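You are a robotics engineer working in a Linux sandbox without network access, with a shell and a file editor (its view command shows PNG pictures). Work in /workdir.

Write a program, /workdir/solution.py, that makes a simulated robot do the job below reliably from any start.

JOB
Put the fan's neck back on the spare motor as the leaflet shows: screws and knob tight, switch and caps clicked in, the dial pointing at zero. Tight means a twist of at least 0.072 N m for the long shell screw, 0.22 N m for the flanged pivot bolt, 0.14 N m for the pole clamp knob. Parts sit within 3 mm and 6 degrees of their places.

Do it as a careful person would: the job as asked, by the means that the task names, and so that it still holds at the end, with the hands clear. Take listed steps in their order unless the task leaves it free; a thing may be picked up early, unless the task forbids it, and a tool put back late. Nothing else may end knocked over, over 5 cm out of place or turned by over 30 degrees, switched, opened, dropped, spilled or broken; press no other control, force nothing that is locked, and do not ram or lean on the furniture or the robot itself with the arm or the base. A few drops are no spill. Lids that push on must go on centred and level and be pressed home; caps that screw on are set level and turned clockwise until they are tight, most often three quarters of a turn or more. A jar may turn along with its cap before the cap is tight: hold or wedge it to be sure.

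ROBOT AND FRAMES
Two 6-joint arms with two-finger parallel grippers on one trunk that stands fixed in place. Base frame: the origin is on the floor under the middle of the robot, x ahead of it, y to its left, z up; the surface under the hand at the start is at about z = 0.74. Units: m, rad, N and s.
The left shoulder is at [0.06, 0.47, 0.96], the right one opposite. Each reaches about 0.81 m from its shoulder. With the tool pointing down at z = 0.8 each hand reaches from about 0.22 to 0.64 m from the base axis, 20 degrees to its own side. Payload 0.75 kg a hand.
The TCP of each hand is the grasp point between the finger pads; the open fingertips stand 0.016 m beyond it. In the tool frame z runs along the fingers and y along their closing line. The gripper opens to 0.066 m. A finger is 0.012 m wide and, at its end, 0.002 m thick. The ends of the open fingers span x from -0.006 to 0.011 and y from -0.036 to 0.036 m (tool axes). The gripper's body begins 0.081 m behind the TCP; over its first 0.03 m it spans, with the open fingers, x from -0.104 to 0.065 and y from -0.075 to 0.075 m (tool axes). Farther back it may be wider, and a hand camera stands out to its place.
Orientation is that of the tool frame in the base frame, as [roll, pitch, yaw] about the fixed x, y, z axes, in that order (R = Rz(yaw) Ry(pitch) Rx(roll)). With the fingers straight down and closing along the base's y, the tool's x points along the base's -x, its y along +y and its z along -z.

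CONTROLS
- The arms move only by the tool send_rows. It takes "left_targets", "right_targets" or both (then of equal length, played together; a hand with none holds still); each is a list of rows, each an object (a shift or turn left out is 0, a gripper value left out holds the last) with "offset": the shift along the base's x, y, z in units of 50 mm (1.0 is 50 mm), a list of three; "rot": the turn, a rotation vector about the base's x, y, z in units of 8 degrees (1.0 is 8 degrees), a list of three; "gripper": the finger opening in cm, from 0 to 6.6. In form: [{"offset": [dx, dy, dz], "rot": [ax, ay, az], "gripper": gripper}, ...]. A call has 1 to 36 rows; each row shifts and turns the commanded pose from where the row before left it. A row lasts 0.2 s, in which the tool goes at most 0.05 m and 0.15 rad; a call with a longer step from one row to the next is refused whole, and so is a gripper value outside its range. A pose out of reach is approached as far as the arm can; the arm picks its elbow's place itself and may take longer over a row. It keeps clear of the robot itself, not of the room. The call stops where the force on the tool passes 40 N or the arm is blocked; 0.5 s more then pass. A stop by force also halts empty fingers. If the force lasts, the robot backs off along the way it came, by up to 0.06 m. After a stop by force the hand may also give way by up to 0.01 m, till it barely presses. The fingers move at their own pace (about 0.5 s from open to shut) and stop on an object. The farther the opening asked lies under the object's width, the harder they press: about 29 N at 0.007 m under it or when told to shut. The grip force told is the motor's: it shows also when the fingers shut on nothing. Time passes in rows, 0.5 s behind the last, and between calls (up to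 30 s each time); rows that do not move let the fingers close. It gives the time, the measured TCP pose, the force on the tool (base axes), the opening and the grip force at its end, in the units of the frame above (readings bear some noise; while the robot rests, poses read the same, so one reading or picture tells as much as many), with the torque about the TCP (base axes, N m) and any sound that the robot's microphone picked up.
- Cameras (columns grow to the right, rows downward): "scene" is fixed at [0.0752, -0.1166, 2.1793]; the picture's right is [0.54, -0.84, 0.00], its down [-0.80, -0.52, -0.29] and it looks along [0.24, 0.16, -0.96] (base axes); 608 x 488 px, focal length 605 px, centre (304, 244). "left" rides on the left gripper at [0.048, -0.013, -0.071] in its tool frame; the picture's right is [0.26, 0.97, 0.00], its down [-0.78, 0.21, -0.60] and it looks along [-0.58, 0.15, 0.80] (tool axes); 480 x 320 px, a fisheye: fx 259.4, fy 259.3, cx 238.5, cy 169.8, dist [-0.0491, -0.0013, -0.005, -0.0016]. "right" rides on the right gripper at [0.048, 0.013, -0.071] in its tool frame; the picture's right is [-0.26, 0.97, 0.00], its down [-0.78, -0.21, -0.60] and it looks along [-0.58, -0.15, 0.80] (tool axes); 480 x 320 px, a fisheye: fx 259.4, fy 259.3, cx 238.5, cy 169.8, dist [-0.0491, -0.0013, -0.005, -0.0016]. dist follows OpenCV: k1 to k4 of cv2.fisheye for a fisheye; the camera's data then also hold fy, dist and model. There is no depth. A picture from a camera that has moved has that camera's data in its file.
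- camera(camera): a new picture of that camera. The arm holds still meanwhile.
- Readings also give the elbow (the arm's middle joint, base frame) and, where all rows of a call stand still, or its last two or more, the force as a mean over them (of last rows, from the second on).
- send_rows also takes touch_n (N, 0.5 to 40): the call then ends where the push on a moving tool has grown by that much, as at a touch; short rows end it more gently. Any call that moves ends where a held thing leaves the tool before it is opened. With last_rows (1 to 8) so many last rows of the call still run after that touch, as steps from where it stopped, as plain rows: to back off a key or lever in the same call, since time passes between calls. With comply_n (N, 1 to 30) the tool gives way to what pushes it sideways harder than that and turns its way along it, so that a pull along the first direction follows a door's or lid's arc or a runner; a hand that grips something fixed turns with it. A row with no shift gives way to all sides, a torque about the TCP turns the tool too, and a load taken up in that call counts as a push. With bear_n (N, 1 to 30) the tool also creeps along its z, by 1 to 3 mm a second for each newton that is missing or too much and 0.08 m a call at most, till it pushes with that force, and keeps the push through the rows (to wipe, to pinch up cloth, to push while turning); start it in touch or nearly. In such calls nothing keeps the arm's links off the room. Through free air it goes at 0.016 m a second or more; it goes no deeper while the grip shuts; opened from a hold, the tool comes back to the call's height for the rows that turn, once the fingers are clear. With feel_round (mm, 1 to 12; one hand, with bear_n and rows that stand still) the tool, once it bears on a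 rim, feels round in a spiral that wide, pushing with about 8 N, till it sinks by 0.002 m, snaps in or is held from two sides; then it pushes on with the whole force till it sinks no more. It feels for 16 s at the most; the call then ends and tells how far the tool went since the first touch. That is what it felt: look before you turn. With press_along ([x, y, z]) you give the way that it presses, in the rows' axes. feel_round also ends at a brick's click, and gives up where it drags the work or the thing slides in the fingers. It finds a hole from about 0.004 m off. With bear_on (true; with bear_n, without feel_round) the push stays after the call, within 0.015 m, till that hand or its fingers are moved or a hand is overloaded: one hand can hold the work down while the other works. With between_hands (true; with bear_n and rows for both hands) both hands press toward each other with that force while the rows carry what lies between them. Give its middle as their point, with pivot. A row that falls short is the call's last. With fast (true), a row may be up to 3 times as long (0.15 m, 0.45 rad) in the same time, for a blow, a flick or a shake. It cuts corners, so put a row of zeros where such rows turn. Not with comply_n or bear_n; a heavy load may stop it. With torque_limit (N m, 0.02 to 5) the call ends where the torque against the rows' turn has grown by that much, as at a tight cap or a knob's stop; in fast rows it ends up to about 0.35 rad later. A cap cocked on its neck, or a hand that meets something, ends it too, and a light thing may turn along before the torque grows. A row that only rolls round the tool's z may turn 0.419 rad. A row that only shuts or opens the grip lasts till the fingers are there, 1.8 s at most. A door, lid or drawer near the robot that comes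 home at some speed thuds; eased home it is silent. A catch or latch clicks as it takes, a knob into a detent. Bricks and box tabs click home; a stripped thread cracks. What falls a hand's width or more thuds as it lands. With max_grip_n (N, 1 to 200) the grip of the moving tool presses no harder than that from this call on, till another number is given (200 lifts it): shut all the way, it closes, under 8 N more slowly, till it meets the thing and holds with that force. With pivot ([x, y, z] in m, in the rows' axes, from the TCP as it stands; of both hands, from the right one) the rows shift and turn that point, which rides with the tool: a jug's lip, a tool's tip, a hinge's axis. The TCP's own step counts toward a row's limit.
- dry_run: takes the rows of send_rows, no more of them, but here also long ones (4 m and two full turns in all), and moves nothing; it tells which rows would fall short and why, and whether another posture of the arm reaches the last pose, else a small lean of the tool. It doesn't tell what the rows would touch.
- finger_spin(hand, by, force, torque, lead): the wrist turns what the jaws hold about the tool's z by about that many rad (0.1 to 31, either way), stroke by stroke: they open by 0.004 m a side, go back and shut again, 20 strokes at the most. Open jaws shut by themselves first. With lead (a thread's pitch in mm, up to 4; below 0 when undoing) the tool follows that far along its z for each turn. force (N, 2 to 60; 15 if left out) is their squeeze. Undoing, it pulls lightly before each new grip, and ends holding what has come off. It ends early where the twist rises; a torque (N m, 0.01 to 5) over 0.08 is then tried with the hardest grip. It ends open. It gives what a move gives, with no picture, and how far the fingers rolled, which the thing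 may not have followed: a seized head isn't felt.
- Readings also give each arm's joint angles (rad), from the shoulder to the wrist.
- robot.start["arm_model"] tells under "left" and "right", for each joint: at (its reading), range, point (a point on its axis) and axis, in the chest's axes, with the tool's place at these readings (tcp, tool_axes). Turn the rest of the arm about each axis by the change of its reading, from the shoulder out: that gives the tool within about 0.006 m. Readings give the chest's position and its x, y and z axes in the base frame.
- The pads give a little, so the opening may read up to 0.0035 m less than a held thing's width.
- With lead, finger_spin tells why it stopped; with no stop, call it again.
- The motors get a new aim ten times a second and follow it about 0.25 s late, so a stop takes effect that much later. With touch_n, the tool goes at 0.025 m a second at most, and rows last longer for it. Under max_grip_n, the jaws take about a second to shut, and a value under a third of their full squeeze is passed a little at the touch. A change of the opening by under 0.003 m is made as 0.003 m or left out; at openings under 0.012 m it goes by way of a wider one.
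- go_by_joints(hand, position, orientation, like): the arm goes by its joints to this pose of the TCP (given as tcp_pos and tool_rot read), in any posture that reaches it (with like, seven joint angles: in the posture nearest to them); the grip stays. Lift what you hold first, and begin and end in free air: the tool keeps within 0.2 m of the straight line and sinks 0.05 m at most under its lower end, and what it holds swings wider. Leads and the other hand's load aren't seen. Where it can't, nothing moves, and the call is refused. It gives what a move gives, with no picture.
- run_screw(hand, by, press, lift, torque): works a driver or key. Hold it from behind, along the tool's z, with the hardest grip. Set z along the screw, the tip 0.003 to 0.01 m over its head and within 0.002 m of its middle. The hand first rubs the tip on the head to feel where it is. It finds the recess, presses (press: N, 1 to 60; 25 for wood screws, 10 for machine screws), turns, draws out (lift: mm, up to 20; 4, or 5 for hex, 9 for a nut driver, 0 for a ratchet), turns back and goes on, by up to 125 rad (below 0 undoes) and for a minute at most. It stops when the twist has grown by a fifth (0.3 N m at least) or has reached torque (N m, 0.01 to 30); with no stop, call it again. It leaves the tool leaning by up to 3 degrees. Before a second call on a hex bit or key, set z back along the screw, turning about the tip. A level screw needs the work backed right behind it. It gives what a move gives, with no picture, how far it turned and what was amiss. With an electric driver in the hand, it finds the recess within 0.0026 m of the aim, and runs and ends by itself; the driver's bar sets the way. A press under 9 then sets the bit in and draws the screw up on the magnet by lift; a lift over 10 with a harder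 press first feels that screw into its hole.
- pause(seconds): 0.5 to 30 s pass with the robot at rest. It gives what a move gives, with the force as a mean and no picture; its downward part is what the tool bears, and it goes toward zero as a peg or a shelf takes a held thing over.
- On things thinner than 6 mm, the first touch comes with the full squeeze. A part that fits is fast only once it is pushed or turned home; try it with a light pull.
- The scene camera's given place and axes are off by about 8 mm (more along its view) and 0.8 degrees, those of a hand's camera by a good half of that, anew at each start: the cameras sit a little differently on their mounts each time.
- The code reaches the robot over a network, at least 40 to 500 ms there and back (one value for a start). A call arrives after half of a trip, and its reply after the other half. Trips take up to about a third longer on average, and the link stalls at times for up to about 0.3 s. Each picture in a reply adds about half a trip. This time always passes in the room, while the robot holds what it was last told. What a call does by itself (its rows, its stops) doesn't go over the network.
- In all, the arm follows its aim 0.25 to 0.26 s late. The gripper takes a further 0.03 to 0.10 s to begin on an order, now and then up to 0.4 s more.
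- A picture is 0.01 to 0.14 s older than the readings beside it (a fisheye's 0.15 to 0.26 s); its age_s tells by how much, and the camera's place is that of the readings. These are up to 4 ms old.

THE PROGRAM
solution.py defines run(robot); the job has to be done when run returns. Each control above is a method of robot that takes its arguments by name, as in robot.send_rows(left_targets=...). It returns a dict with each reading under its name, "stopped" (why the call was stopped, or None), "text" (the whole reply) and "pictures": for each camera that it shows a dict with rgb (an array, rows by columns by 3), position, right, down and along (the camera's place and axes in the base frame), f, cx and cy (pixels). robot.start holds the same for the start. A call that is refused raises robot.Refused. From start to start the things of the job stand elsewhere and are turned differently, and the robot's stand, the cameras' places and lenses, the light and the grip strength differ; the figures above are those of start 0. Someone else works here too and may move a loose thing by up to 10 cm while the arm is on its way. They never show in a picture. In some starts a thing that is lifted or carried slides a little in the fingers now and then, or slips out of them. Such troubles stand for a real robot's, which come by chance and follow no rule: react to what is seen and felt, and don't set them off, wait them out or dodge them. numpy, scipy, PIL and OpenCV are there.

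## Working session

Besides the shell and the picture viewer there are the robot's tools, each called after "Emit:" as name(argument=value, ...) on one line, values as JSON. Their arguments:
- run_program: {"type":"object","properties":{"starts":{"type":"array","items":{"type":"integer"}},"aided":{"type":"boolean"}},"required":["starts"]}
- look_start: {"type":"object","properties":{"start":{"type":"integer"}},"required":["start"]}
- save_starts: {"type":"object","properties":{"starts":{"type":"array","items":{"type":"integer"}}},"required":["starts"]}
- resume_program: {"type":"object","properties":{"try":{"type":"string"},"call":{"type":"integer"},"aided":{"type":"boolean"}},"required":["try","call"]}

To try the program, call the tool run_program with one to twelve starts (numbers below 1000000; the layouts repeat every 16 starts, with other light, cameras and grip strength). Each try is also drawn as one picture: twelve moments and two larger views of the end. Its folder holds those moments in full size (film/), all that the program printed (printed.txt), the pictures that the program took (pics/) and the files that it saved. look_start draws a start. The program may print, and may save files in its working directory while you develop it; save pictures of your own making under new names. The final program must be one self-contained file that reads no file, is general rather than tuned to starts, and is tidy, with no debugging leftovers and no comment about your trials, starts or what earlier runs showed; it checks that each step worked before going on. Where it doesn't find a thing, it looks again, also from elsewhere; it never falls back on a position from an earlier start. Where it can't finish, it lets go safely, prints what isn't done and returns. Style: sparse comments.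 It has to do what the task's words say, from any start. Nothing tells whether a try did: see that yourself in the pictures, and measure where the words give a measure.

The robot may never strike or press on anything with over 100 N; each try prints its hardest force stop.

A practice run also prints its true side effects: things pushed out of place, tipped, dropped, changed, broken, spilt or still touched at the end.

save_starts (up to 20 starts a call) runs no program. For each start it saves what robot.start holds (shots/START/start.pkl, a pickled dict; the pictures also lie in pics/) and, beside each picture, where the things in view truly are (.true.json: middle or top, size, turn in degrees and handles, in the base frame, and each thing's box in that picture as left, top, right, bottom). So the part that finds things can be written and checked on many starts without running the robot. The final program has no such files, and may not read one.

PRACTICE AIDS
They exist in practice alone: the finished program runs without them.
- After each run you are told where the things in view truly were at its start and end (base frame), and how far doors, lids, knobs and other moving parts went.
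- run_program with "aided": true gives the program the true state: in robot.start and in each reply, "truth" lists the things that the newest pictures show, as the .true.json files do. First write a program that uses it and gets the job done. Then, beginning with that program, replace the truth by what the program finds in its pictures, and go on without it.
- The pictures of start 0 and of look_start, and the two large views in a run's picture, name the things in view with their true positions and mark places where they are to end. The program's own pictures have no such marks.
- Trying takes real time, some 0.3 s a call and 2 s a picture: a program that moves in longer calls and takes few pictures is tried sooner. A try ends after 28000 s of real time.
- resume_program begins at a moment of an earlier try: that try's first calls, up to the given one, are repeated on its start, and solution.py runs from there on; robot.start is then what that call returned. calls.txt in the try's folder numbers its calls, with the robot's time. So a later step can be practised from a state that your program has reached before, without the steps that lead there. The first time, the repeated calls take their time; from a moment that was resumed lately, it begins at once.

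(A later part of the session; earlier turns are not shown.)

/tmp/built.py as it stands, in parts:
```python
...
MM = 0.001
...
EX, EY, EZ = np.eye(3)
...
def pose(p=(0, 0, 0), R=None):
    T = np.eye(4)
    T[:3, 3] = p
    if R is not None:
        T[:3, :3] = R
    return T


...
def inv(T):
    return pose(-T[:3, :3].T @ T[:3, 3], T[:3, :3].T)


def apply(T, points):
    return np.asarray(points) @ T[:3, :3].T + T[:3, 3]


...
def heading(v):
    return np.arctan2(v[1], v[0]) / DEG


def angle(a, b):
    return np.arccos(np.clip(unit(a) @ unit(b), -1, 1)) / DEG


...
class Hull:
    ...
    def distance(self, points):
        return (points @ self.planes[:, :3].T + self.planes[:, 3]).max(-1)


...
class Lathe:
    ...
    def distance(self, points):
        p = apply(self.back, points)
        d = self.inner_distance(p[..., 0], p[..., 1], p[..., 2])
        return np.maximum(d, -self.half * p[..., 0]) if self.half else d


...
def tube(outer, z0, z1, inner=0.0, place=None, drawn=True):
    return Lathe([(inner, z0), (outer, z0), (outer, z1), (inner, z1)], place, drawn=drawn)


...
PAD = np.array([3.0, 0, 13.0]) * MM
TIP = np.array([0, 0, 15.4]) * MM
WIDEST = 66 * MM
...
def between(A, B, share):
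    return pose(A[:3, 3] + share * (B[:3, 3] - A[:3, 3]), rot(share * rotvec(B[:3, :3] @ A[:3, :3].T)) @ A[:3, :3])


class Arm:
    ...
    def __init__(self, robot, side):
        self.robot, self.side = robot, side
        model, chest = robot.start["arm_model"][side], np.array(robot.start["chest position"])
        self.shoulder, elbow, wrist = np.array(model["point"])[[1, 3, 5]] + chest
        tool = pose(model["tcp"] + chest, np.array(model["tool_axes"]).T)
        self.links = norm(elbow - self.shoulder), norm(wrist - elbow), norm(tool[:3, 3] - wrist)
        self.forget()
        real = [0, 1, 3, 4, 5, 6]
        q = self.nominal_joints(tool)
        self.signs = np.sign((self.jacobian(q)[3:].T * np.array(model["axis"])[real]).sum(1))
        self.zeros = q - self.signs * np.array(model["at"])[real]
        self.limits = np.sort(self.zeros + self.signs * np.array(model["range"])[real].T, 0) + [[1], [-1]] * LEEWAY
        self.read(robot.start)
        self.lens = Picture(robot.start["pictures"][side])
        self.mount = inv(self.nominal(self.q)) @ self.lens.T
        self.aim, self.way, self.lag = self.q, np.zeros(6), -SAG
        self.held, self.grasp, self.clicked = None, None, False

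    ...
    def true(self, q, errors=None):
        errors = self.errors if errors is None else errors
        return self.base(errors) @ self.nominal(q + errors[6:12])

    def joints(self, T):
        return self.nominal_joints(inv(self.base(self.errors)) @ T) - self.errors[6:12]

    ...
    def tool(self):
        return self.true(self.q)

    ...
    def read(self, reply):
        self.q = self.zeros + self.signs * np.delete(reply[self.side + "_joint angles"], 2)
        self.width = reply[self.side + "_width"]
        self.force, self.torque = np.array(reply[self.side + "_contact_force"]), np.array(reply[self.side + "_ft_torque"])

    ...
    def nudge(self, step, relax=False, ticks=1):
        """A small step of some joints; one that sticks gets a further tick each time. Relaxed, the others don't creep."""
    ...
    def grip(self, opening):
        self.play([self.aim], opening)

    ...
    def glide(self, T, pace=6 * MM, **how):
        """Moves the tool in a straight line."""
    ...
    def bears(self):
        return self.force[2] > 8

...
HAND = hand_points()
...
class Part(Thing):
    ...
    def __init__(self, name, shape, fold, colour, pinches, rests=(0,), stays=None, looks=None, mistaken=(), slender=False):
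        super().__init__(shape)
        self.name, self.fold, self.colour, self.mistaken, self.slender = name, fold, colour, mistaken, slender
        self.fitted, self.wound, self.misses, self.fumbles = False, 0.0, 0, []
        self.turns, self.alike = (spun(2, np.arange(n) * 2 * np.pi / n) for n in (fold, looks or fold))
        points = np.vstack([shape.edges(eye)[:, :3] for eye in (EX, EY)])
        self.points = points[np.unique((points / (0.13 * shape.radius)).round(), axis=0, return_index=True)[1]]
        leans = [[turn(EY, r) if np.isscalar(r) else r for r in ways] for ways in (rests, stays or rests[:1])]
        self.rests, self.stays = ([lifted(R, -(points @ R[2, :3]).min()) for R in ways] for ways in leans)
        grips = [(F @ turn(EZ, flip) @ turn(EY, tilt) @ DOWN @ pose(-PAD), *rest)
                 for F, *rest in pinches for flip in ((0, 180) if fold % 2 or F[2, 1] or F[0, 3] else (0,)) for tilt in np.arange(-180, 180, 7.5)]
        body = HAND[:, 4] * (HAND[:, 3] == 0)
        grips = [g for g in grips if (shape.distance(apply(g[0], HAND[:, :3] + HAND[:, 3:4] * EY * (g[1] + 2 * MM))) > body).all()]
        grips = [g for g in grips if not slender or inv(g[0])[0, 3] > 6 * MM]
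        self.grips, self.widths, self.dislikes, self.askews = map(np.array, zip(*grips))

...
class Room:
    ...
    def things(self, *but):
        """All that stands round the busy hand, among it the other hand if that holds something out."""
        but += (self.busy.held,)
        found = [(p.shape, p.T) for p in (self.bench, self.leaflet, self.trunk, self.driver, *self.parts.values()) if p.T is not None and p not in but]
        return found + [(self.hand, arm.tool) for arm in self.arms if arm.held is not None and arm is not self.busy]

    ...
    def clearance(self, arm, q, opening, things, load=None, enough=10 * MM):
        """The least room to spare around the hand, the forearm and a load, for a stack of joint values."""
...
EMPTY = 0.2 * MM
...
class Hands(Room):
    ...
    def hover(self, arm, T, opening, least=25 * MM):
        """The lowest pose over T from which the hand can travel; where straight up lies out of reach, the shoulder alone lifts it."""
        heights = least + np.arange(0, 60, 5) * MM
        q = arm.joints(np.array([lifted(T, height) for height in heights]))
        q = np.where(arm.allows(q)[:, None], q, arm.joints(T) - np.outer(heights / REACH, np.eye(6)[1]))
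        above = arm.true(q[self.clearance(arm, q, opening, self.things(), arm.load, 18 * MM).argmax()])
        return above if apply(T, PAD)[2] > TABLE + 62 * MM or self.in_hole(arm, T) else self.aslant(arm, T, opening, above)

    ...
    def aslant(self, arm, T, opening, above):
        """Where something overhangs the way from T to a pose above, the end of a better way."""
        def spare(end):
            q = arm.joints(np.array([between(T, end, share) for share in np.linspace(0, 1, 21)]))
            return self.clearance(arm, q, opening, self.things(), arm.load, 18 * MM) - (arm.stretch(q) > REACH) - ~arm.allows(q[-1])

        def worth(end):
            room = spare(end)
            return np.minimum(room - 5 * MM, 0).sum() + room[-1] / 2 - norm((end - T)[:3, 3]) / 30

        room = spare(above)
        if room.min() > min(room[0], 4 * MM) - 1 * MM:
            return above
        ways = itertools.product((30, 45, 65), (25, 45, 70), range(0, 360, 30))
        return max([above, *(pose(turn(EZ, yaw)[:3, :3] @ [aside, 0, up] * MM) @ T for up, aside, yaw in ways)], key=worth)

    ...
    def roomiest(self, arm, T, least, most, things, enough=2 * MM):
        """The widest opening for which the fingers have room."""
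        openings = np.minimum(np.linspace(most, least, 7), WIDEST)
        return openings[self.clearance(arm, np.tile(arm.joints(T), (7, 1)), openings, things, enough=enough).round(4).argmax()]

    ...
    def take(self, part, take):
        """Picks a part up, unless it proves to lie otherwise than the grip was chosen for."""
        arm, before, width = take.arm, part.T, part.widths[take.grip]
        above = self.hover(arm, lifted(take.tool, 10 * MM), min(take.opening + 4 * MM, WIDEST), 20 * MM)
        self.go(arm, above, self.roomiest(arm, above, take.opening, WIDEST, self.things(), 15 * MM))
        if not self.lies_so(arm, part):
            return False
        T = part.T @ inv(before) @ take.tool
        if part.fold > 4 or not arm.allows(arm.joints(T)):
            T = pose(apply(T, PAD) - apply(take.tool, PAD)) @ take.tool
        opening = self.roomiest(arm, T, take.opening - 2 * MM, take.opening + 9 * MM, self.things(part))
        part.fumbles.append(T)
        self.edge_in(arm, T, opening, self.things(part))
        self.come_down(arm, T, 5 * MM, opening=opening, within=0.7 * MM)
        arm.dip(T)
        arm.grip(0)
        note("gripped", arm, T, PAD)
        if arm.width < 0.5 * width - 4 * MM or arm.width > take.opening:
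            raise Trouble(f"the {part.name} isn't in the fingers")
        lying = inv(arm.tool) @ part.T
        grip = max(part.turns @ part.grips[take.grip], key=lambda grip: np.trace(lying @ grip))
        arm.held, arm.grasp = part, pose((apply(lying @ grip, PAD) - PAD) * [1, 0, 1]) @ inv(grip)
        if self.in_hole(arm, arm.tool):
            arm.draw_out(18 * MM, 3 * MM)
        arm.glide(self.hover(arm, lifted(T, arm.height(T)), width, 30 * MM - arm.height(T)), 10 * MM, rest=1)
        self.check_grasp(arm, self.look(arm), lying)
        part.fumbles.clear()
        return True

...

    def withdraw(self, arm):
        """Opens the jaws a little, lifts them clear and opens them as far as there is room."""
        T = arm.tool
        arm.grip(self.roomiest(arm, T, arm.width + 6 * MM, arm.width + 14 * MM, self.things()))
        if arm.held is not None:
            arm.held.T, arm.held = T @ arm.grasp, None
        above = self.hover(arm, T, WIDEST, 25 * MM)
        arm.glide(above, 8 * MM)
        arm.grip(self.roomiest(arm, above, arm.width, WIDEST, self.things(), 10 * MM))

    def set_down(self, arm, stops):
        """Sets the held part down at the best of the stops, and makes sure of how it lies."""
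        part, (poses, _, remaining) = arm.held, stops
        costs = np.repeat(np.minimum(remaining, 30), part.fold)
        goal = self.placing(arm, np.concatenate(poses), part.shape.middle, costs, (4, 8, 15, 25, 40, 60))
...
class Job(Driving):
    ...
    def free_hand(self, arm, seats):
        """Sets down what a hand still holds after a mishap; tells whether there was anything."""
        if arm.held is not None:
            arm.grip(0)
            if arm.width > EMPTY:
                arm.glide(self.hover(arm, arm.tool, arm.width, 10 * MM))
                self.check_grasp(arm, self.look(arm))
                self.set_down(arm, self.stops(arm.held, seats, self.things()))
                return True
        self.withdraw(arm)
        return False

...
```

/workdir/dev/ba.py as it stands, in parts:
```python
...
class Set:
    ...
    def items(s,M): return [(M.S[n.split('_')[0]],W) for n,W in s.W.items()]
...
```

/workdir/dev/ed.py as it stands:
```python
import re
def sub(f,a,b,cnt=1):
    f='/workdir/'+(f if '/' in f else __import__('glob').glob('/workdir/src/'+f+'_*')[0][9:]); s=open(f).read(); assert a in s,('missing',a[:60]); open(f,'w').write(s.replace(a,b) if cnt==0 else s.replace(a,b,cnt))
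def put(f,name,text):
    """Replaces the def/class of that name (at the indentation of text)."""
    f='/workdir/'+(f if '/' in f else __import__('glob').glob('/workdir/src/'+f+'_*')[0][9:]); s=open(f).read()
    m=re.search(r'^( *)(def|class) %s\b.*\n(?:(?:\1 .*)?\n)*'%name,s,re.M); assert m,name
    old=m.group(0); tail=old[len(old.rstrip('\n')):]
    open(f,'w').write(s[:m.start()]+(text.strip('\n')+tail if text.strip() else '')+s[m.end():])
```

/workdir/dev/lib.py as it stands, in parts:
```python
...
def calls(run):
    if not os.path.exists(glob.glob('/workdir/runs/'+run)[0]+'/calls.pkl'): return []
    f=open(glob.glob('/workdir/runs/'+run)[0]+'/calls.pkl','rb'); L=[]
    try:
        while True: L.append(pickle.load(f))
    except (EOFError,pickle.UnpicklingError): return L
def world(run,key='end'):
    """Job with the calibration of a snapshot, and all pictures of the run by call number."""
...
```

View /workdir/v/y1.png

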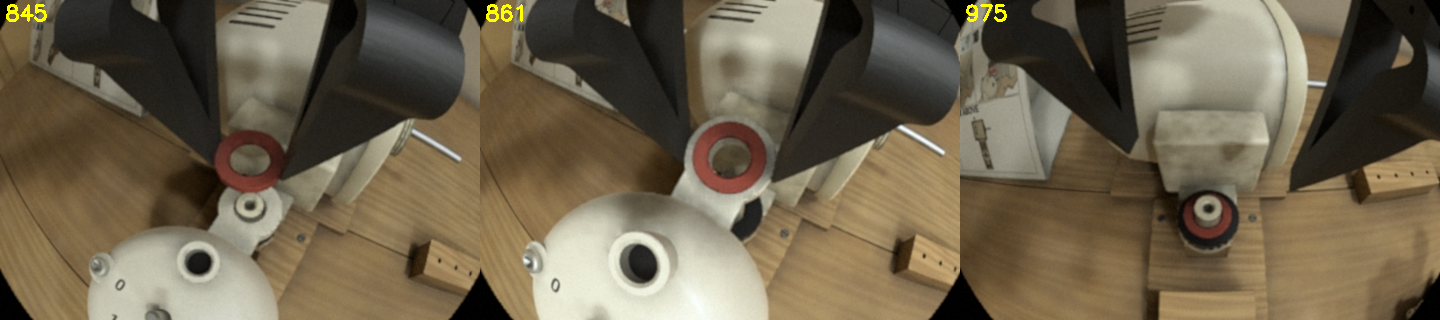

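```bash
cd /workdir/dev; export OMP_NUM_THREADS=1 OPENBLAS_NUM_THREADS=1; cat > y8.py <<'EOF'
import sys
from lib import *
run,key=sys.argv[1:3]; a,b=map(int,sys.argv[3:5])
job,P=world(run,key); arm=job.arms[len(sys.argv)>5]
for n,name,k,r in calls(run):
    if a<=n<=b and 'clock' in r:
        arm.read(r); T=inv(job.bench.T)@arm.tool
        loc=HAND[:,:3]+HAND[:,3:4]*EY*arm.width; loc[:,1]*=-np.sign(arm.shoulder[1])
        d=job.distance(apply(arm.tool,loc),[(job.bench.shape,job.bench.T)])-HAND[:,4]; i=d.argmin()
        g=[x.get('gripper') for x in k.get(arm.side+'_targets',[])][:1]
        print(n,name[:4],g,'tip',apply(T,TIP)*1e3,'yhead %.0f tilt %.0f'%(heading(T[:3,1]),angle(T[:3,2],-EZ)),'w %.1f'%(arm.width*1e3),'F',arm.force,'gap %.1f'%(d[i]*1e3),HAND[i,:3]*1e3,r[arm.side+'_finger_force'],'STOP' if r['stopped'] else '')
EOF
python y8.py 041_start188 washer 850 860;  python y8.py 041_start229 washer 903 908; grep -n "def motor_shape" -A10 ../src/b_shapes.py
```

```text
850 go_b [] tip [ 2.76  0.02 79.49] yhead 105 tilt 2 w 26.3 F [-8.   4.6  2.7] gap 3.0 [   0.    0. -152.] 24.9 
851 go_b [] tip [ 2.62  0.11 78.91] yhead 105 tilt 2 w 26.3 F [-0.1  0.5  4.1] gap 3.0 [   0.    0. -152.] 25.6 
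852 go_b [] tip [ 2.52  0.97 76.76] yhead 105 tilt 2 w 26.3 F [-8.4  4.8  3.8] gap 3.0 [   0.    0. -152.] 24.1 
853 go_b [] tip [ 2.52  0.97 76.76] yhead 105 tilt 2 w 26.3 F [-6.   3.   6.2] gap 3.0 [   0.    0. -152.] 25.3 
854 go_b [] tip [ 2.52  0.97 76.76] yhead 105 tilt 2 w 26.3 F [-8.  4.  5.] gap 3.0 [   0.    0. -152.] 24.7 
855 go_b [] tip [ 2.9   0.73 77.42] yhead 105 tilt 2 w 26.3 F [-15.2  10.    6.7] gap 3.0 [   0.    0. -152.] 24.7 
856 go_b [] tip [ 3.26  0.5  77.41] yhead 105 tilt 2 w 26.3 F [-3.4  2.6 11.1] gap 3.0 [   0.    0. -152.] 25.3 
857 send [4.03] tip [ 2.25  1.64 72.1 ] yhead 105 tilt 2 w 36.2 F [-2.6  0.6 -2.9] gap 0.5 [-13.18  13.61 -19.  ] 0.0 STOP
858 go_b [] tip [ 2.04  1.28 72.11] yhead 105 tilt 2 w 36.1 F [ 3.8 -3.5 -1.6] gap 0.5 [-13.18  13.61 -19.  ] 0.1 
859 send [0.0] tip [ 2.04  1.28 72.11] yhead 105 tilt 2 w 35.0 F [ 4.7 -2.9  0. ] gap 0.5 [-13.18  13.61 -19.  ] 25.2 
860 send [None] tip [  2.32   0.81 119.77] yhead 105 tilt 2 w 35.0 F [ 3.7 -3.1 -8.1] gap 3.0 [   0.    0. -152.] 25.4 
903 send [4.34] tip [-238.92 -132.11    6.6 ] yhead 30 tilt 0 w 43.7 F [-5.7 11.5  4.4] gap 3.0 [   0.    0. -152.] 0.1 
904 go_b [] tip [-237.92 -134.43    6.37] yhead 30 tilt 1 w 43.7 F [-1.8  4.   4.6] gap 3.0 [   0.    0. -152.] 0.0 
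905 go_b [] tip [-238.61 -132.86    3.26] yhead 30 tilt 0 w 43.7 F [-5.6 14.   1.8] gap 3.0 [   0.    0. -152.] 0.0 
906 send [0.0] tip [-238.31 -133.54    4.8 ] yhead 30 tilt 1 w 0.0 F [ 2.3 -5.8 -0.6] gap 3.0 [   0.    0. -152.] 24.1 STOP
907 go_b [] tip [-237.97 -133.4     4.8 ] yhead 30 tilt 1 w 0.0 F [-4.   7.8 -1.7] gap 3.0 [   0.    0. -152.] 24.3 
908 send [1.0] tip [-237.8  -133.79    4.81] yhead 30 tilt 1 w 9.9 F [ 2.9 -7.1 -1.5] gap 3.0 [   0.    0. -152.] 0.1 
33:def motor_shape():
34-    under, lug_top, mount, axis = 48.5, 57.7, 26.4, shift(115, 0, 75.5) @ turn(EX, 90)
35-    section = [(a * x, b * z) for a in (1, -1) for b in (1, -1) for x, z in ((1, 0.38), (0.82, 0.82), (0.38, 1))]
36-    return Shape([
37-        tube(18.8, under, lug_top),
38-        box((10.0, mount), 28.0, (under, lug_top), False),
39-        tube(7.3, lug_top, 79.2, 3.2),
40-        box((mount, 51.5), (-33.2, 28.8), (47.9, 102.2)),
41-        Hull([(115 + r * x, y, 75.5 + r * z) for x, z in section for y, r in ((-63, 66), (58, 60), (82, 44))], False),
42-        tube(20, 60, 82, place=axis, drawn=False),
43-        tube(3, 60, 142, place=axis, drawn=False),
```

```bash
cd /workdir; W=175 dev/L 041_start188 "STEP sleeve" "STEP upper" | head -22; W=175 dev/L 041_start170 "STEP sleeve" "STEP screw1" | head -40; cd dev; python y8.py 041_start188 sleeve 317 332 | cut -c1-170;
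```

```text
314 479s STEP sleeve real 631 cpu 54
314 479s route pole sleeve 8.79 left via tilt 52 slope -18 w 52 open 66
317 497s refine pole sleeve n 100 score 0.53 moved 0.9,-0.2,0.1 -0.1,-0.0,-0.6 est-true 1.6,0.5,-0.3 tilt 90/0 yaw 74/-171.0
323 505s gripped -0.0,-0.2,-0.0 rot 0.3,0.5,-0.1 F -14.7,16.3,6.4 w 56.9 z 28.9
324 507s TEXT stopped in row 8 (left hand): the force on the tool passed its limit at 40 N (the readings are from after the stop); the commanded pose is now the measured one
325 508s TROUBLE the left arm was stopped
327 511s TEXT stopped in row 8 (left hand): the force on the tool passed its limit at 40 N (the readings are from after the stop); the commanded pose is now the measured one
328 512s TROUBLE the left arm was stopped
330 515s TEXT stopped in row 8 (left hand): the force on the tool passed its limit at 40 N (the readings are from after the stop); the commanded pose is now the measured one
331 516s TROUBLE the left arm was stopped
334 519s grasp pole sleeve n 155 score 0.70 moved -1.1,-0.9,-9.1 3.6,0.8,1.0 est-true 0.9,0.5,-1.1 tilt 98/11 yaw 89/-171.0
346 544s refine pole sleeve n 167 score 0.05 moved -0.3,3.2,-0.0 0.0,-0.0,1.7 est-true 0.6,-19.2,-0.1 tilt 90/30 yaw -89/90.0
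346 544s TROUBLE the pole sleeve doesn't lie as it was set down
360 570s route pole sleeve 0.13 left direct tilt 0 slope 0 w 32 open 39
366 586s refine pole sleeve n 280 score 0.42 moved -0.4,-0.8,-0.0 0.0,-0.7,-0.1 est-true 0.1,-0.4,0.9 tilt 90/30 yaw -89/90.0
379 599s gripped -1.5,1.7,-2.4 rot 0.0,0.3,0.1 F -1.7,3.2,4.0 w 31.1 z 27.5
381 601s grasp pole sleeve n 292 score 0.38 moved 0.3,-0.1,-0.2 0.0,-0.9,-0.1 est-true -0.1,-0.7,0.5 tilt 90/30 yaw -90/90.0
384 610s grasp pole sleeve n 291 score 0.42 moved 0.1,-0.1,-0.7 -0.0,0.1,0.0 est-true 0.4,0.5,0.3 tilt 90/27 yaw 91/-90.0
384 610s refine lower shell n 491 score 0.52 moved 0.6,1.5,-0.2 -0.1,0.3,-1.0 est-true 0.7,0.8,-0.5 tilt 0/0 yaw 0/-91.0
394 620s inserted -0.4,1.1,5.4 rot 0.8,-0.3,-0.5 F -4.8,4.9,2.9 w 31.0 z 92.6
398 624s refine pole sleeve n 282 score 0.51 moved -1.0,-0.5,1.4 0.0,-0.3,-0.1 est-true -0.5,0.2,2.0 tilt 90/36 yaw 90/-91.0
398 624s refine pole sleeve n 282 score 0.53 moved -1.6,-0.7,2.5 -0.0,0.3,-0.1 est-true -1.0,0.1,3.0 tilt 91/36 yaw 90/-91.0
378 626s STEP sleeve real 520 cpu 56
378 626s route pole sleeve 2.85 right via tilt 35 slope 4 w 32 open 41
383 650s refine pole sleeve n 283 score 0.49 moved 0.3,0.2,0.3 -0.0,0.2,-0.9 est-true -0.7,0.1,0.3 tilt 90/0 yaw -89/90.0
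391 660s gripped -1.0,-0.9,-4.7 rot -0.4,-0.1,0.3 F -4.7,-4.5,3.6 w 31.0 z 23.3
392 662s TEXT stopped in row 10 (right hand): the force on the tool passed its limit at 40 N (the readings are from after the stop); the commanded pose is now the measured one
393 663s TROUBLE the right arm was stopped
396 669s grasp pole sleeve n 325 score 0.53 moved -1.2,-0.7,-0.6 -0.0,-1.6,-1.8 est-true -0.8,0.2,-0.5 tilt 95/5 yaw -70/95.0
409 699s refine pole sleeve n 325 score 0.43 moved 1.6,2.9,0.1 -0.0,-0.0,0.2 est-true -0.2,0.8,-0.0 tilt 90/7 yaw 45/-135.0
409 699s route pole sleeve 0.01 left direct tilt 0 slope -0 w 32 open 39
414 712s refine pole sleeve n 278 score 0.49 moved 0.9,-0.2,-0.8 -0.1,-0.1,-0.1 est-true 0.7,0.6,-0.8 tilt 90/7 yaw 45/-135.0
420 719s gripped -0.3,-0.2,-0.6 rot -0.1,-0.1,-0.2 F -4.7,9.3,5.1 w 31.0 z 27.6
422 721s grasp pole sleeve n 285 score 0.43 moved 0.1,-0.0,0.2 0.3,0.3,-0.0 est-true 0.5,0.2,-0.1 tilt 90/7 yaw 44/-135.0
425 729s grasp pole sleeve n 287 score 0.45 moved 0.3,-0.1,0.9 0.0,0.0,0.0 est-true -0.0,0.3,0.9 tilt 90/7 yaw -92/89.0
425 729s refine lower shell n 465 score 0.71 moved -0.3,-0.6,0.1 0.2,-0.3,0.5 est-true -0.5,0.3,-0.2 tilt 0/0 yaw -0/-90.0
433 739s inserted -0.4,0.7,5.0 rot 0.1,0.2,-0.0 F 3.7,-4.5,7.1 w 31.0 z 91.5
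437 744s refine pole sleeve n 250 score 0.50 moved -0.5,-2.2,-0.3 0.0,0.5,0.7 est-true -0.3,0.3,-0.0 tilt 90/17 yaw -89/91.0
437 744s refine pole sleeve n 251 score 0.55 moved -0.7,-2.4,-0.7 -0.0,0.7,0.9 est-true -0.5,0.2,-0.4 tilt 90/17 yaw -88/91.0
437 744s RESULT sleeve est-true 0.3,2.5,0.3 tilt 90/17 yaw 16/91.0
437 744s STEP upper real 632 cpu 79
437 744s route upper shell 0.12 left direct tilt 0 slope -0 w 14 open 21
441 758s refine upper shell n 548 score 0.57 moved -0.4,0.6,-0.6 0.1,0.3,0.1 est-true -0.2,-0.1,-0.4 tilt 0/0 yaw -160/110.0
447 765s gripped -0.4,0.2,-1.5 rot -0.0,-0.2,-0.0 F 0.2,0.6,5.0 w 13.3 z 35.7
449 767s grasp upper shell n 461 score 0.57 moved -0.1,0.1,-0.4 -0.4,-0.3,0.2 est-true 0.1,0.1,-0.7 tilt 0/0 yaw -160/110.0
450 770s TEXT stopped in row 4 (left hand): the held thing left the tool; the commanded pose is now the measured one
451 771s TROUBLE the left arm was stopped
464 792s route upper shell 0.12 left direct tilt 0 slope 0 w 14 open 21
467 796s refine upper shell n 541 score 0.56 moved 0.4,-0.2,-0.3 0.1,0.1,0.2 est-true 0.3,-0.5,-0.8 tilt 0/0 yaw -159/110.0
473 804s gripped 0.8,-0.5,0.5 rot -0.1,-0.4,-0.1 F -4.0,0.1,4.1 w 13.3 z 37.2
475 805s grasp upper shell n 460 score 0.57 moved 0.1,-0.3,0.6 -0.4,0.2,0.3 est-true 0.7,-0.3,-1.0 tilt 1/0 yaw -159/110.0
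479 817s grasp upper shell n 461 score 0.52 moved -0.1,0.2,-2.6 -0.4,1.4,-0.2 est-true -0.6,0.7,0.0 tilt 1/1 yaw -0/-91.0
479 817s refine lower shell n 438 score 0.37 moved -0.5,-1.1,-0.0 -0.1,-0.0,0.8 est-true 0.0,0.3,-0.3 tilt 0/0 yaw 0/-89.0
488 827s inserted 0.1,-0.2,0.8 rot 0.2,-0.1,-0.2 F 5.1,-6.5,10.3 w 13.3 z 116.0
492 832s refine upper shell n 538 score 0.53 moved 0.9,-0.7,1.1 0.4,0.4,-0.3 est-true 0.6,-0.6,1.3 tilt 0/0 yaw 0/-90.0
492 832s refine upper shell n 538 score 0.53 moved 0.9,-0.7,1.3 0.4,0.5,-0.4 est-true 0.6,-0.6,1.4 tilt 0/0 yaw 0/-90.0
492 832s RESULT upper est-true -0.3,0.1,0.1 tilt 0/0 yaw 0/-90.0
492 832s STEP screw1 real 699 cpu 83
318 send [6.6] tip [ 115.52 -144.64   29.04] yhead 96 tilt 52 w 66.0 F [-14.1  14.8   7.1] gap -1.4 [ -7. -65. -86.] 0.0 
319 send [6.6] tip [ 115.8  -146.41   22.29] yhead 96 tilt 51 w 66.0 F [-12.8  13.8   7.4] gap -2.1 [ -7. -65. -86.] 0.1 
320 go_b [] tip [ 113.48 -146.79   20.35] yhead 97 tilt 51 w 66.0 F [-1.2  1.7 -1.4] gap 0.2 [ -7. -65. -86.] 0.0 
321 go_b [] tip [ 113.83 -146.05   20.  ] yhead 97 tilt 51 w 66.0 F [ 11.4 -12.4  -5.3] gap -0.1 [ -7. -65. -86.] 0.1 
322 go_b [] tip [ 113.69 -145.91   19.28] yhead 96 tilt 51 w 66.0 F [-1.6  2.7  2.3] gap -0.3 [ -7. -65. -86.] 0.1 
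323 send [0.0] tip [ 114.1  -145.65   19.14] yhead 96 tilt 51 w 56.9 F [-14.7  16.3   6.4] gap -0.6 [ -7. -65. -86.] 24.8 
324 send [None] tip [ 110.19 -143.93   69.96] yhead 96 tilt 50 w 52.3 F [-5.3  6.7  0.5] gap 3.0 [   0.    0. -152.] 24.7 STOP
325 go_b [] tip [ 110.17 -142.92   70.15] yhead 97 tilt 50 w 52.3 F [-7.1  9.4 -1.9] gap 3.0 [   0.    0. -152.] 24.9 
326 send [0.0] tip [ 110.   -143.     69.96] yhead 97 tilt 50 w 52.3 F [-9.4  9.7 -1.2] gap 3.0 [   0.    0. -152.] 24.7 
327 send [None] tip [ 103.91 -139.31   69.42] yhead 97 tilt 47 w 52.3 F [-4.8  4.9  1.8] gap 3.0 [   0.    0. -152.] 24.9 STOP
328 go_b [] tip [ 104.32 -139.6    70.83] yhead 97 tilt 48 w 52.3 F [ 6.  -5.  -3.3] gap 3.0 [   0.    0. -152.] 24.6 
329 send [0.0] tip [ 104.32 -139.6    70.83] yhead 97 tilt 48 w 52.3 F [ 6.3 -6.6 -2. ] gap 3.0 [   0.    0. -152.] 24.7 
330 send [None] tip [  97.94 -135.63   72.21] yhead 98 tilt 45 w 52.3 F [-5.5  4.7  1. ] gap 3.0 [   0.    0. -152.] 24.7 STOP
331 go_b [] tip [  97.92 -135.56   71.73] yhead 98 tilt 45 w 52.3 F [ 4.8 -4.  -1.6] gap 3.0 [   0.    0. -152.] 24.8 
332 send [0.0] tip [  97.92 -135.56   71.73] yhead 98 tilt 45 w 52.3 F [ 3.3 -5.3 -1.6] gap 3.0 [   0.    0. -152.] 25.3 
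```

```bash
cd /workdir/dev; export OMP_NUM_THREADS=1 OPENBLAS_NUM_THREADS=1; cat > y9.py <<'EOF'
from lib import *
for run,side,n0,n1 in(('041_start188',0,323,324),('041_start170',1,391,392)):
    job,P=world(run,'sleeve'); arm=job.busy=job.arms[side]; R={n:r for n,name,k,r in calls(run) if 'clock' in r}
    part=job.parts['sleeve']; arm.read(R[n0]); arm.held=part; arm.grasp=inv(arm.tool)@part.T; T=arm.tool; B=inv(job.bench.T)
    print(run,'sleeve',apply(B@part.T,[[0,0,-.026],[0,0,.026]])*1e3,len(part.points))
    above=job.hover(arm,T,arm.width,30*MM); print('above',(above-T)[:3,3]*1e3)
    q=arm.joints(np.array([between(T,above,s) for s in np.linspace(0,1,21)]))
    print('all ',job.clearance(arm,q,arm.width,job.things(),arm.load,18*MM)*1e3)
    print('hand',job.clearance(arm,q,arm.width,job.things(),None,18*MM)*1e3)
    print('load',np.array([job.distance(apply(arm.true(v),arm.load),job.things()).min() for v in q])*1e3)
    arm.read(R[n1]); print('stop at',(arm.tool-T)[:3,3]*1e3,apply(B@arm.tool@arm.grasp,[[0,0,-.026],[0,0,.026]])*1e3,job.distance(apply(arm.tool,arm.load),job.things()).min()*1e3,job.clearance(arm,arm.q[None],arm.width,job.things(),None,18*MM)*1e3)
EOF
python y9.py
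```

```text
041_start188 sleeve [[ 122.85 -172.91   15.57]
 [ 114.46 -121.59   15.65]] 152
above [-70.   0.  65.]
all  [-0.62  2.88  6.37  7.37  9.59 10.94 12.84 13.56 14.39 14.33 14.06 14.23 14.18 15.74 13.83 11.66 11.56 11.76 13.31 15.65 18.  ]
hand [-0.62  2.88  6.37  7.37  9.59 10.94 12.84 13.56 14.39 14.33 14.28 14.23 14.18 17.23 17.75 17.96 18.   18.   18.   18.   18.  ]
load [36.65 33.15 30.48 26.98 24.28 21.14 17.93 15.24 15.68 16.74 14.06 14.7  14.3  15.74 13.83 11.66 11.56 11.76 13.31 15.65 18.02]
stop at [-3.81  1.5  50.99] [[ 118.82 -171.14   65.75]
 [ 110.58 -119.81   66.93]] 1.0773105085301908 [6.74]
041_start170 sleeve [[  98.07 -139.47   16.03]
 [ 150.06 -138.82   15.97]] 152
above [-0. -0. 30.]
all  [1.18 3.29 4.46 5.71 7.02 8.24 8.24 8.24 8.24 8.24 8.24 8.24 8.24 8.24 8.24 8.24 8.24 8.24 8.24 8.24 8.24]
hand [2.27 3.29 4.46 5.71 7.02 8.24 8.24 8.24 8.24 8.24 8.24 8.24 8.24 8.24 8.24 8.24 8.24 8.24 8.24 8.24 8.24]
load [35.28 35.28 35.28 35.28 35.28 34.11 32.61 31.11 29.62 28.12 26.62 25.13 23.63 22.14 20.64 19.15 17.66 16.17 14.68 13.19 11.7 ]
stop at [-5.48 -4.91 43.92] [[  92.28 -144.61   60.06]
 [ 144.22 -144.02   57.65]] 5.867412988002842 [10.51]
```

```bash
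cd /workdir/dev; export OMP_NUM_THREADS=1 OPENBLAS_NUM_THREADS=1; cat > /tmp/e4.py <<'EOF'
from ed import *
sub('g','''        if room.min() > min(room[0], 4 * MM) - 1 * MM:
''','''        if (room > np.minimum(np.maximum.accumulate(room), 4 * MM) - 1 * MM).all():
''')
sub('e','''for eye in (EX, EY)])''','''for eye in (EX, EY, EX + EY, EX - EY)])''')
sub('b','''tube(3, 60, 142, place=axis, drawn=False)''','''tube(5, 60, 143, place=axis, drawn=False)''')
put('g','withdraw','''
    def withdraw(self, arm):
        """Stops bearing, opens the jaws a little, lifts them clear and opens them as far as there is room."""
        if arm.bears():
            arm.nudge(np.zeros(6), relax=True)
        T, things = arm.tool, self.things()
        if arm.held is not None:
            arm.held.T, arm.held, part = T @ arm.grasp, None, arm.held
        with contextlib.suppress(Trouble):
            arm.grip(self.roomiest(arm, T, arm.width + 6 * MM, arm.width + 14 * MM, things))
        above = self.hover(arm, T, WIDEST, 25 * MM)
        arm.glide(above, 8 * MM)
        arm.grip(self.roomiest(arm, above, arm.width, WIDEST, self.things(), 10 * MM))
'''.replace("arm.held.T, arm.held, part = T @ arm.grasp, None, arm.held","arm.held.T, arm.held = T @ arm.grasp, None"))
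sub('j','''            arm.grip(0)
            if arm.width > EMPTY:
''','''            arm.grip(0)
            alone = self.distance(apply(arm.tool, TIP), self.things()) > 12 * MM
            if arm.width > EMPTY and (alone or abs(arm.width - arm.span) < 2.5 * MM):
''')
sub('j','''        """Sets down what a hand still holds after a mishap; tells whether there was anything."""''',
'''        """Sets down what a hand still holds after a mishap, unless it may have caught hold of something else; tells whether it did."""''')
sub('g','''        arm.held, arm.grasp = part, pose((apply(lying @ grip, PAD) - PAD) * [1, 0, 1]) @ inv(grip)
''','''        arm.held, arm.grasp, arm.span = part, pose((apply(lying @ grip, PAD) - PAD) * [1, 0, 1]) @ inv(grip), arm.width
''')
sub('d','''self.held, self.grasp, self.clicked = None, None, False''','''self.held, self.grasp, self.span, self.clicked = None, None, 0.0, False''')
EOF
PYTHONPATH=.:$PYTHONPATH python /tmp/e4.py; python y9.py; cat > y10.py <<'EOF'
from lib import *
job,P=world('041_start188','sleeve')
print({k:len(p.points) for k,p in job.parts.items()},len(job.driver.points))
EOF
python y10.py; for s in 177 179 180 178; do W=170 dev=1 ./L 041_start$s "STEP drop" "STEP end" | head -34; echo; done
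```

```text
041_start188 sleeve [[ 122.85 -172.91   15.57]
 [ 114.46 -121.59   15.65]] 240
above [-70.   0.  65.]
all  [-0.62  2.88  6.37  7.37  9.59 10.94 12.84 13.56 14.39 13.22 10.89 14.11 14.18 15.74 13.53 11.25 10.96 11.76 13.31 15.65 18.  ]
hand [-0.62  2.88  6.37  7.37  9.59 10.94 12.84 13.56 14.39 14.33 14.28 14.23 14.18 17.23 17.75 17.96 18.   18.   18.   18.   18.  ]
load [36.65 33.15 30.48 26.98 24.28 21.14 17.93 15.24 15.68 13.22 10.89 14.11 14.3  15.74 13.53 11.25 10.96 11.76 13.31 15.65 18.02]
stop at [-3.81  1.5  50.99] [[ 118.82 -171.14   65.75]
 [ 110.58 -119.81   66.93]] -0.9000001009553671 [4.74]
041_start170 sleeve [[  98.07 -139.47   16.03]
 [ 150.06 -138.82   15.97]] 240
above [-0. -0. 30.]
all  [1.18 3.29 4.46 5.71 7.02 8.24 8.24 8.24 8.24 8.24 8.24 8.24 8.24 8.24 8.24 8.24 8.03 7.75 7.61 7.61 6.88]
hand [2.27 3.29 4.46 5.71 7.02 8.24 8.24 8.24 8.24 8.24 8.24 8.24 8.24 8.24 8.24 8.24 8.03 7.75 7.61 7.61 6.88]
load [35.28 35.28 35.28 34.92 33.42 31.92 30.42 28.92 27.43 25.93 24.43 22.94 21.44 19.94 18.45 16.95 15.46 13.97 12.47 10.98  9.49]
stop at [-5.48 -4.91 43.92] [[  92.28 -144.61   60.06]
 [ 144.22 -144.02   57.65]] -1.600000075995922 [8.51]
{'ring': 128, 'lower': 120, 'switch': 156, 'terminal': 96, 'capacitor': 92, 'sleeve': 240, 'upper': 171, 'screw1': 128, 'screw2': 128, 'washer': 144, 'bolt': 142, 'bush': 248, 'cap': 118, 'knob': 148, 'dial': 154} 77
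95 203s STEP drop real 362 cpu 40
98 207s TROUBLE dropped on purpose
99 208s RETRIEVED
100 210s TEXT stopped in row 5 (right hand): the arm was blocked; the commanded pose is now the measured one
101 211s TROUBLE the right arm was stopped
103 212s RETRIEVED
104 214s TEXT stopped in row 5 (right hand): the arm was blocked; the commanded pose is now the measured one
105 215s TROUBLE the right arm was stopped
107 216s RETRIEVED
108 218s TEXT stopped in row 5 (right hand): the arm was blocked; the commanded pose is now the measured one
109 219s TROUBLE the right arm was stopped
111 220s RETRIEVED
112 222s TEXT stopped in row 5 (right hand): the arm was blocked; the commanded pose is now the measured one
113 223s TROUBLE the right arm was stopped
113 223s FAILED the right arm was stopped
116 225s grasp screwdriver n 324 score 0.10 moved -0.2,-0.2,0.6 -3.2,2.7,-0.4 est-true 1.2,-4.6,88.5 tilt 3/87 yaw 12/106.0
123 232s gripped 7.7,6.8,86.9 rot 2.1,-1.4,-0.8 F 9.5,-1.4,25.1 w 24.1 z 202.1
123 232s inserted 7.7,6.8,86.9 rot 2.1,-1.4,-0.8 F 9.5,-1.4,25.1 w 24.1 z 202.1
125 233s grasp screwdriver n 340 score 0.10 moved -0.1,-2.9,1.1 -21.4,-0.5,-1.6 est-true 2.6,-5.1,88.3 tilt 20/88 yaw 10/125.0
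132 241s gripped 7.4,6.8,87.0 rot 2.0,-1.2,-0.9 F -1.0,-2.5,26.5 w 24.1 z 202.1
132 241s inserted 7.4,6.8,87.0 rot 2.0,-1.2,-0.9 F -1.0,-2.5,26.5 w 24.1 z 202.1
134 242s grasp screwdriver n 286 score 0.11 moved 0.0,1.4,0.6 3.2,-2.3,0.5 est-true 3.2,-0.8,87.3 tilt 6/88 yaw 12/127.0
141 249s gripped 8.1,6.6,87.1 rot 2.0,-1.4,-0.8 F 0.2,-0.8,27.4 w 24.1 z 202.3
141 249s inserted 8.1,6.6,87.1 rot 2.0,-1.4,-0.8 F 0.2,-0.8,27.4 w 24.1 z 202.3
143 250s grasp screwdriver n 253 score 0.11 moved 0.5,-1.3,-0.6 -21.5,-3.5,3.0 est-true 3.6,-3.4,86.6 tilt 20/88 yaw 15/125.0
150 258s gripped 7.2,6.0,86.8 rot 2.0,-1.2,-1.0 F 0.9,-2.1,28.1 w 24.1 z 202.0
150 258s inserted 7.2,6.0,86.8 rot 2.0,-1.2,-1.0 F 0.9,-2.1,28.1 w 24.1 z 202.0
152 259s grasp screwdriver n 298 score 0.11 moved -0.2,1.1,0.7 0.6,-0.2,0.2 est-true 2.6,-0.7,87.8 tilt 3/88 yaw 12/120.0
159 266s gripped 8.0,7.1,86.8 rot 2.1,-1.3,-1.0 F 5.8,-0.3,27.3 w 24.1 z 201.9
159 266s inserted 8.0,7.1,86.8 rot 2.1,-1.3,-1.0 F 5.8,-0.3,27.3 w 24.1 z 201.9
161 268s grasp screwdriver n 249 score 0.11 moved -0.8,2.4,-5.4 19.7,4.8,1.5 est-true 2.0,0.1,81.3 tilt 22/88 yaw 12/119.0
168 275s gripped 6.3,7.8,86.5 rot 2.1,-1.0,-0.9 F -6.0,-0.7,26.8 w 24.1 z 201.7
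168 275s inserted 6.3,7.8,86.5 rot 2.1,-1.0,-0.9 F -6.0,-0.7,26.8 w 24.1 z 201.7
170 276s grasp screwdriver n 347 score 0.12 moved -2.0,8.1,-1.7 -9.9,1.9,8.3 est-true 1.3,5.2,84.6 tilt 8/88 yaw 20/123.0

103 236s STEP drop real 442 cpu 40
106 241s TROUBLE dropped on purpose
164 386s rack 0.32 164
164 386s rack 0.32 165
172 415s route screwdriver 0.90 right via tilt 6 slope 6 w 27 open 34
177 429s refine screwdriver n 375 score 0.44 moved -0.6,-1.9,-0.3 -1.2,0.7,-0.2 est-true -1.4,-1.6,-2.9 tilt 88/22 yaw -27/61.0
183 437s gripped 0.9,0.6,-0.6 rot 0.1,0.1,-0.4 F -3.2,-5.5,3.9 w 25.6 z 24.5
185 438s grasp screwdriver n 384 score 0.43 moved -0.1,0.7,-1.4 -1.0,1.0,0.8 est-true -1.2,-0.7,-4.3 tilt 86/22 yaw -27/62.0
195 452s refine screwdriver n 380 score 0.25 moved 0.5,-3.7,-0.0 0.0,-0.0,0.8 est-true -2.5,-7.0,4.9 tilt 95/22 yaw 1/88.0
195 452s TROUBLE the screwdriver doesn't lie as it was set down
215 494s route screwdriver 2.81 right direct tilt 45 slope -6 w 27 open 34
220 509s refine screwdriver n 460 score 0.52 moved 0.3,-0.2,-0.3 1.1,0.1,-0.8 est-true -1.4,-0.9,-5.3 tilt 90/22 yaw 0/88.0
226 517s gripped 2.0,0.1,0.5 rot -0.1,-0.2,-0.1 F -3.3,-0.9,3.1 w 25.6 z 21.1
228 519s grasp screwdriver n 362 score 0.65 moved -0.2,-0.1,0.0 -0.7,-0.1,-0.1 est-true -1.6,-1.0,-5.4 tilt 89/21 yaw 0/88.0
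231 527s grasp screwdriver n 350 score 0.67 moved -0.3,-0.0,-0.2 -0.0,0.5,0.0 est-true 6.0,-0.4,0.5 tilt 1/85 yaw 102/178.0
234 532s gripped -0.7,0.2,65.8 rot -0.0,0.1,-0.0 F 5.4,5.9,-6.8 w 25.6 z 192.1
236 536s inserted 3.0,1.3,64.3 rot 0.5,-0.5,-0.1 F 1.8,3.2,8.8 w 25.6 z 190.5
238 537s grasp screwdriver n 350 score 0.66 moved -0.3,-0.1,-0.0 -0.7,1.4,-0.0 est-true 5.2,1.0,0.0 tilt 2/85 yaw 103/-170.0
242 542s gripped 0.4,-0.4,66.5 rot -0.1,0.0,-0.0 F 4.1,4.7,-1.8 w 25.6 z 192.7
251 556s inserted 0.2,-1.2,1.6 rot -0.0,0.2,-0.1 F -0.6,1.3,2.7 w 25.6 z 127.8
253 559s RETRIEVED
257 570s refine screwdriver n 263 score 0.49 moved -2.3,2.0,-2.6 -0.7,-0.5,-7.4 est-true 2.5,4.0,-2.5 tilt 1/87 yaw 5/171.0
262 577s gripped -0.5,0.2,-1.4 rot -0.2,0.4,-0.1 F 6.4,3.4,-0.1 w 23.4 z 112.7
278 594s grasp screwdriver n 353 score 0.55 moved -0.3,-1.3,-0.7 1.2,-2.2,0.7 est-true 2.8,2.7,-2.5 tilt 3/88 yaw 6/140.0
281 598s grasp screwdriver n 361 score 0.45 moved -0.2,0.2,-0.3 0.1,0.2,0.2 est-true 2.0,3.8,-2.6 tilt 2/88 yaw 34/-178.0
284 605s refine screwdriver n 309 score 0.43 moved 2.9,-1.3,-0.7 1.8,2.7,1.2 est-true 3.9,2.4,-3.3 tilt 3/88 yaw 35/-177.0
286 609s gripped 0.5,-0.8,-2.6 rot 0.0,0.1,-0.2 F 3.6,-8.1,5.0 w 26.8 z 215.0
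289 612s grasp screwdriver n 394 score 0.41 moved 1.1,-0.7,0.2 -0.9,-1.3,0.8 est-true 4.9,0.6,-0.2 tilt 2/88 yaw 36/-176.0
294 620s grasp screwdriver n 394 score 0.42 moved -0.1,0.0,0.3 -0.1,-0.0,0.9 est-true 4.0,1.1,-0.1 tilt 2/89 yaw 34/-119.0
297 626s refine screwdriver n 318 score 0.43 moved -2.4,2.6,-0.7 -0.7,-0.9,7.9 est-true 1.6,3.7,-1.8 tilt 3/89 yaw 42/-117.0
303 634s gripped -0.3,0.2,-0.7 rot -0.0,-0.4,0.1 F 3.3,1.9,0.3 w 23.6 z 173.8
306 638s grasp screwdriver n 362 score 0.31 moved -0.3,-0.1,0.3 -0.9,-1.1,-0.4 est-true 2.2,3.5,-1.5 tilt 4/89 yaw 42/-107.0
311 648s grasp screwdriver n 363 score 0.50 moved -0.6,0.6,-0.4 0.2,0.5,-1.0 est-true 3.2,2.7,-1.8 tilt 1/85 yaw 12/167.0
316 656s gripped 0.5,-0.3,65.9 rot -0.1,-0.0,-0.1 F -2.0,-1.0,-2.9 w 23.6 z 180.1

125 220s STEP drop real 212 cpu 42
126 221s TEXT heard: thud
128 224s TROUBLE dropped on purpose
149 269s route screwdriver 0.02 left via tilt 3 slope -0 w 27 open 34
152 277s refine screwdriver n 433 score 0.27 moved 2.9,-4.1,0.3 -0.3,-1.1,1.7 est-true -7.3,3.5,15.7 tilt 93/173 yaw 67/160.0
161 285s gripped -0.9,1.5,-2.6 rot 0.2,0.0,0.1 F -8.3,4.9,3.1 w 0.0 z 34.0
161 285s TROUBLE the screwdriver isn't in the fingers
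174 308s rack 0.38 128
174 308s rack 0.31 154
218 375s rack 0.37 175
218 375s rack 0.39 180
297 554s rack 0.33 118
297 554s rack 0.49 115
346 685s TROUBLE the screwdriver can't be found
358 704s rack 0.39 89
358 704s rack 0.26 140
397 781s rack 0.49 161
397 781s rack 0.44 155
424 854s route screwdriver 0.20 left via tilt 3 slope 2 w 27 open 34
428 861s refine screwdriver n 441 score 0.46 moved 2.0,-1.3,-0.1 -0.1,-0.8,1.1 est-true 1.6,0.1,8.1 tilt 91/173 yaw 75/166.0
435 868s gripped 0.4,-0.5,-0.4 rot -0.1,-0.3,0.1 F -13.0,9.3,3.0 w 25.5 z 28.6
437 869s grasp screwdriver n 412 score 0.52 moved 0.3,0.9,-6.0 2.1,-5.6,-0.6 est-true 1.4,0.4,2.7 tilt 86/174 yaw 74/166.0
448 884s refine screwdriver n 440 score 0.33 moved -1.3,-2.7,-0.0 -0.0,0.0,-0.7 est-true 0.3,1.3,16.0 tilt 95/173 yaw 134/-133.0
448 884s route screwdriver 1.79 left direct tilt 43 slope -0 w 27 open 34
451 888s refine screwdriver n 466 score 0.24 moved 2.6,2.1,-0.4 -0.5,0.6,-0.0 est-true 2.8,3.5,15.5 tilt 96/173 yaw 134/-133.0
461 897s gripped -1.5,-0.6,-0.4 rot -0.3,0.6,0.0 F -1.5,-0.7,3.6 w 23.1 z 30.4
463 898s grasp screwdriver n 282 score 0.58 moved 1.3,0.8,-9.5 8.7,-0.9,-0.5 est-true 3.1,1.4,8.0 tilt 88/171 yaw 134/-135.0
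467 908s grasp screwdriver n 284 score 0.64 moved 0.1,-0.8,-0.1 0.0,0.1,0.3 est-true -1.4,7.4,3.5 tilt 0/84 yaw 10/-78.0
474 916s gripped 1.1,0.6,68.3 rot -0.1,-0.1,0.1 F 5.5,-4.5,3.0 w 22.5 z 191.8
477 920s inserted 1.8,-4.1,67.8 rot -1.0,-0.5,0.3 F 13.2,-10.4,9.4 w 22.5 z 191.1
479 921s grasp screwdriver n 287 score 0.64 moved 0.1,-0.7,-0.5 1.0,0.2,0.4 est-true -1.2,7.7,2.3 tilt 2/85 yaw 10/-77.0
483 924s gripped -0.0,0.6,67.5 rot 0.1,-0.1,-0.3 F -11.5,9.0,1.2 w 22.5 z 191.3
487 930s inserted 0.8,-4.5,66.6 rot -1.0,-0.4,0.1 F 10.6,-8.7,8.6 w 22.2 z 190.0
489 931s grasp screwdriver n 286 score 0.65 moved 0.1,-0.5,-0.1 0.9,0.1,0.3 est-true -1.5,7.1,1.1 tilt 1/85 yaw 10/-76.0

114 268s STEP drop real 216 cpu 40
116 272s TEXT heard: thud
117 274s TEXT heard: thud
117 274s TROUBLE dropped on purpose
250 575s rack 0.33 168
250 575s rack 0.39 169
290 706s TROUBLE the screwdriver can't be found
417 1010s rack 0.49 145
417 1010s rack 0.38 136
458 1133s TROUBLE the screwdriver can't be found
591 1475s rack 0.44 152
591 1475s rack 0.33 155
633 1615s TROUBLE the screwdriver can't be found
767 1954s rack 0.34 134
767 1954s rack 0.38 144
810 2103s TROUBLE the screwdriver can't be found
810 2103s FAILED the screwdriver can't be found
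812 2114s STEP end real 1472 cpu 322
```

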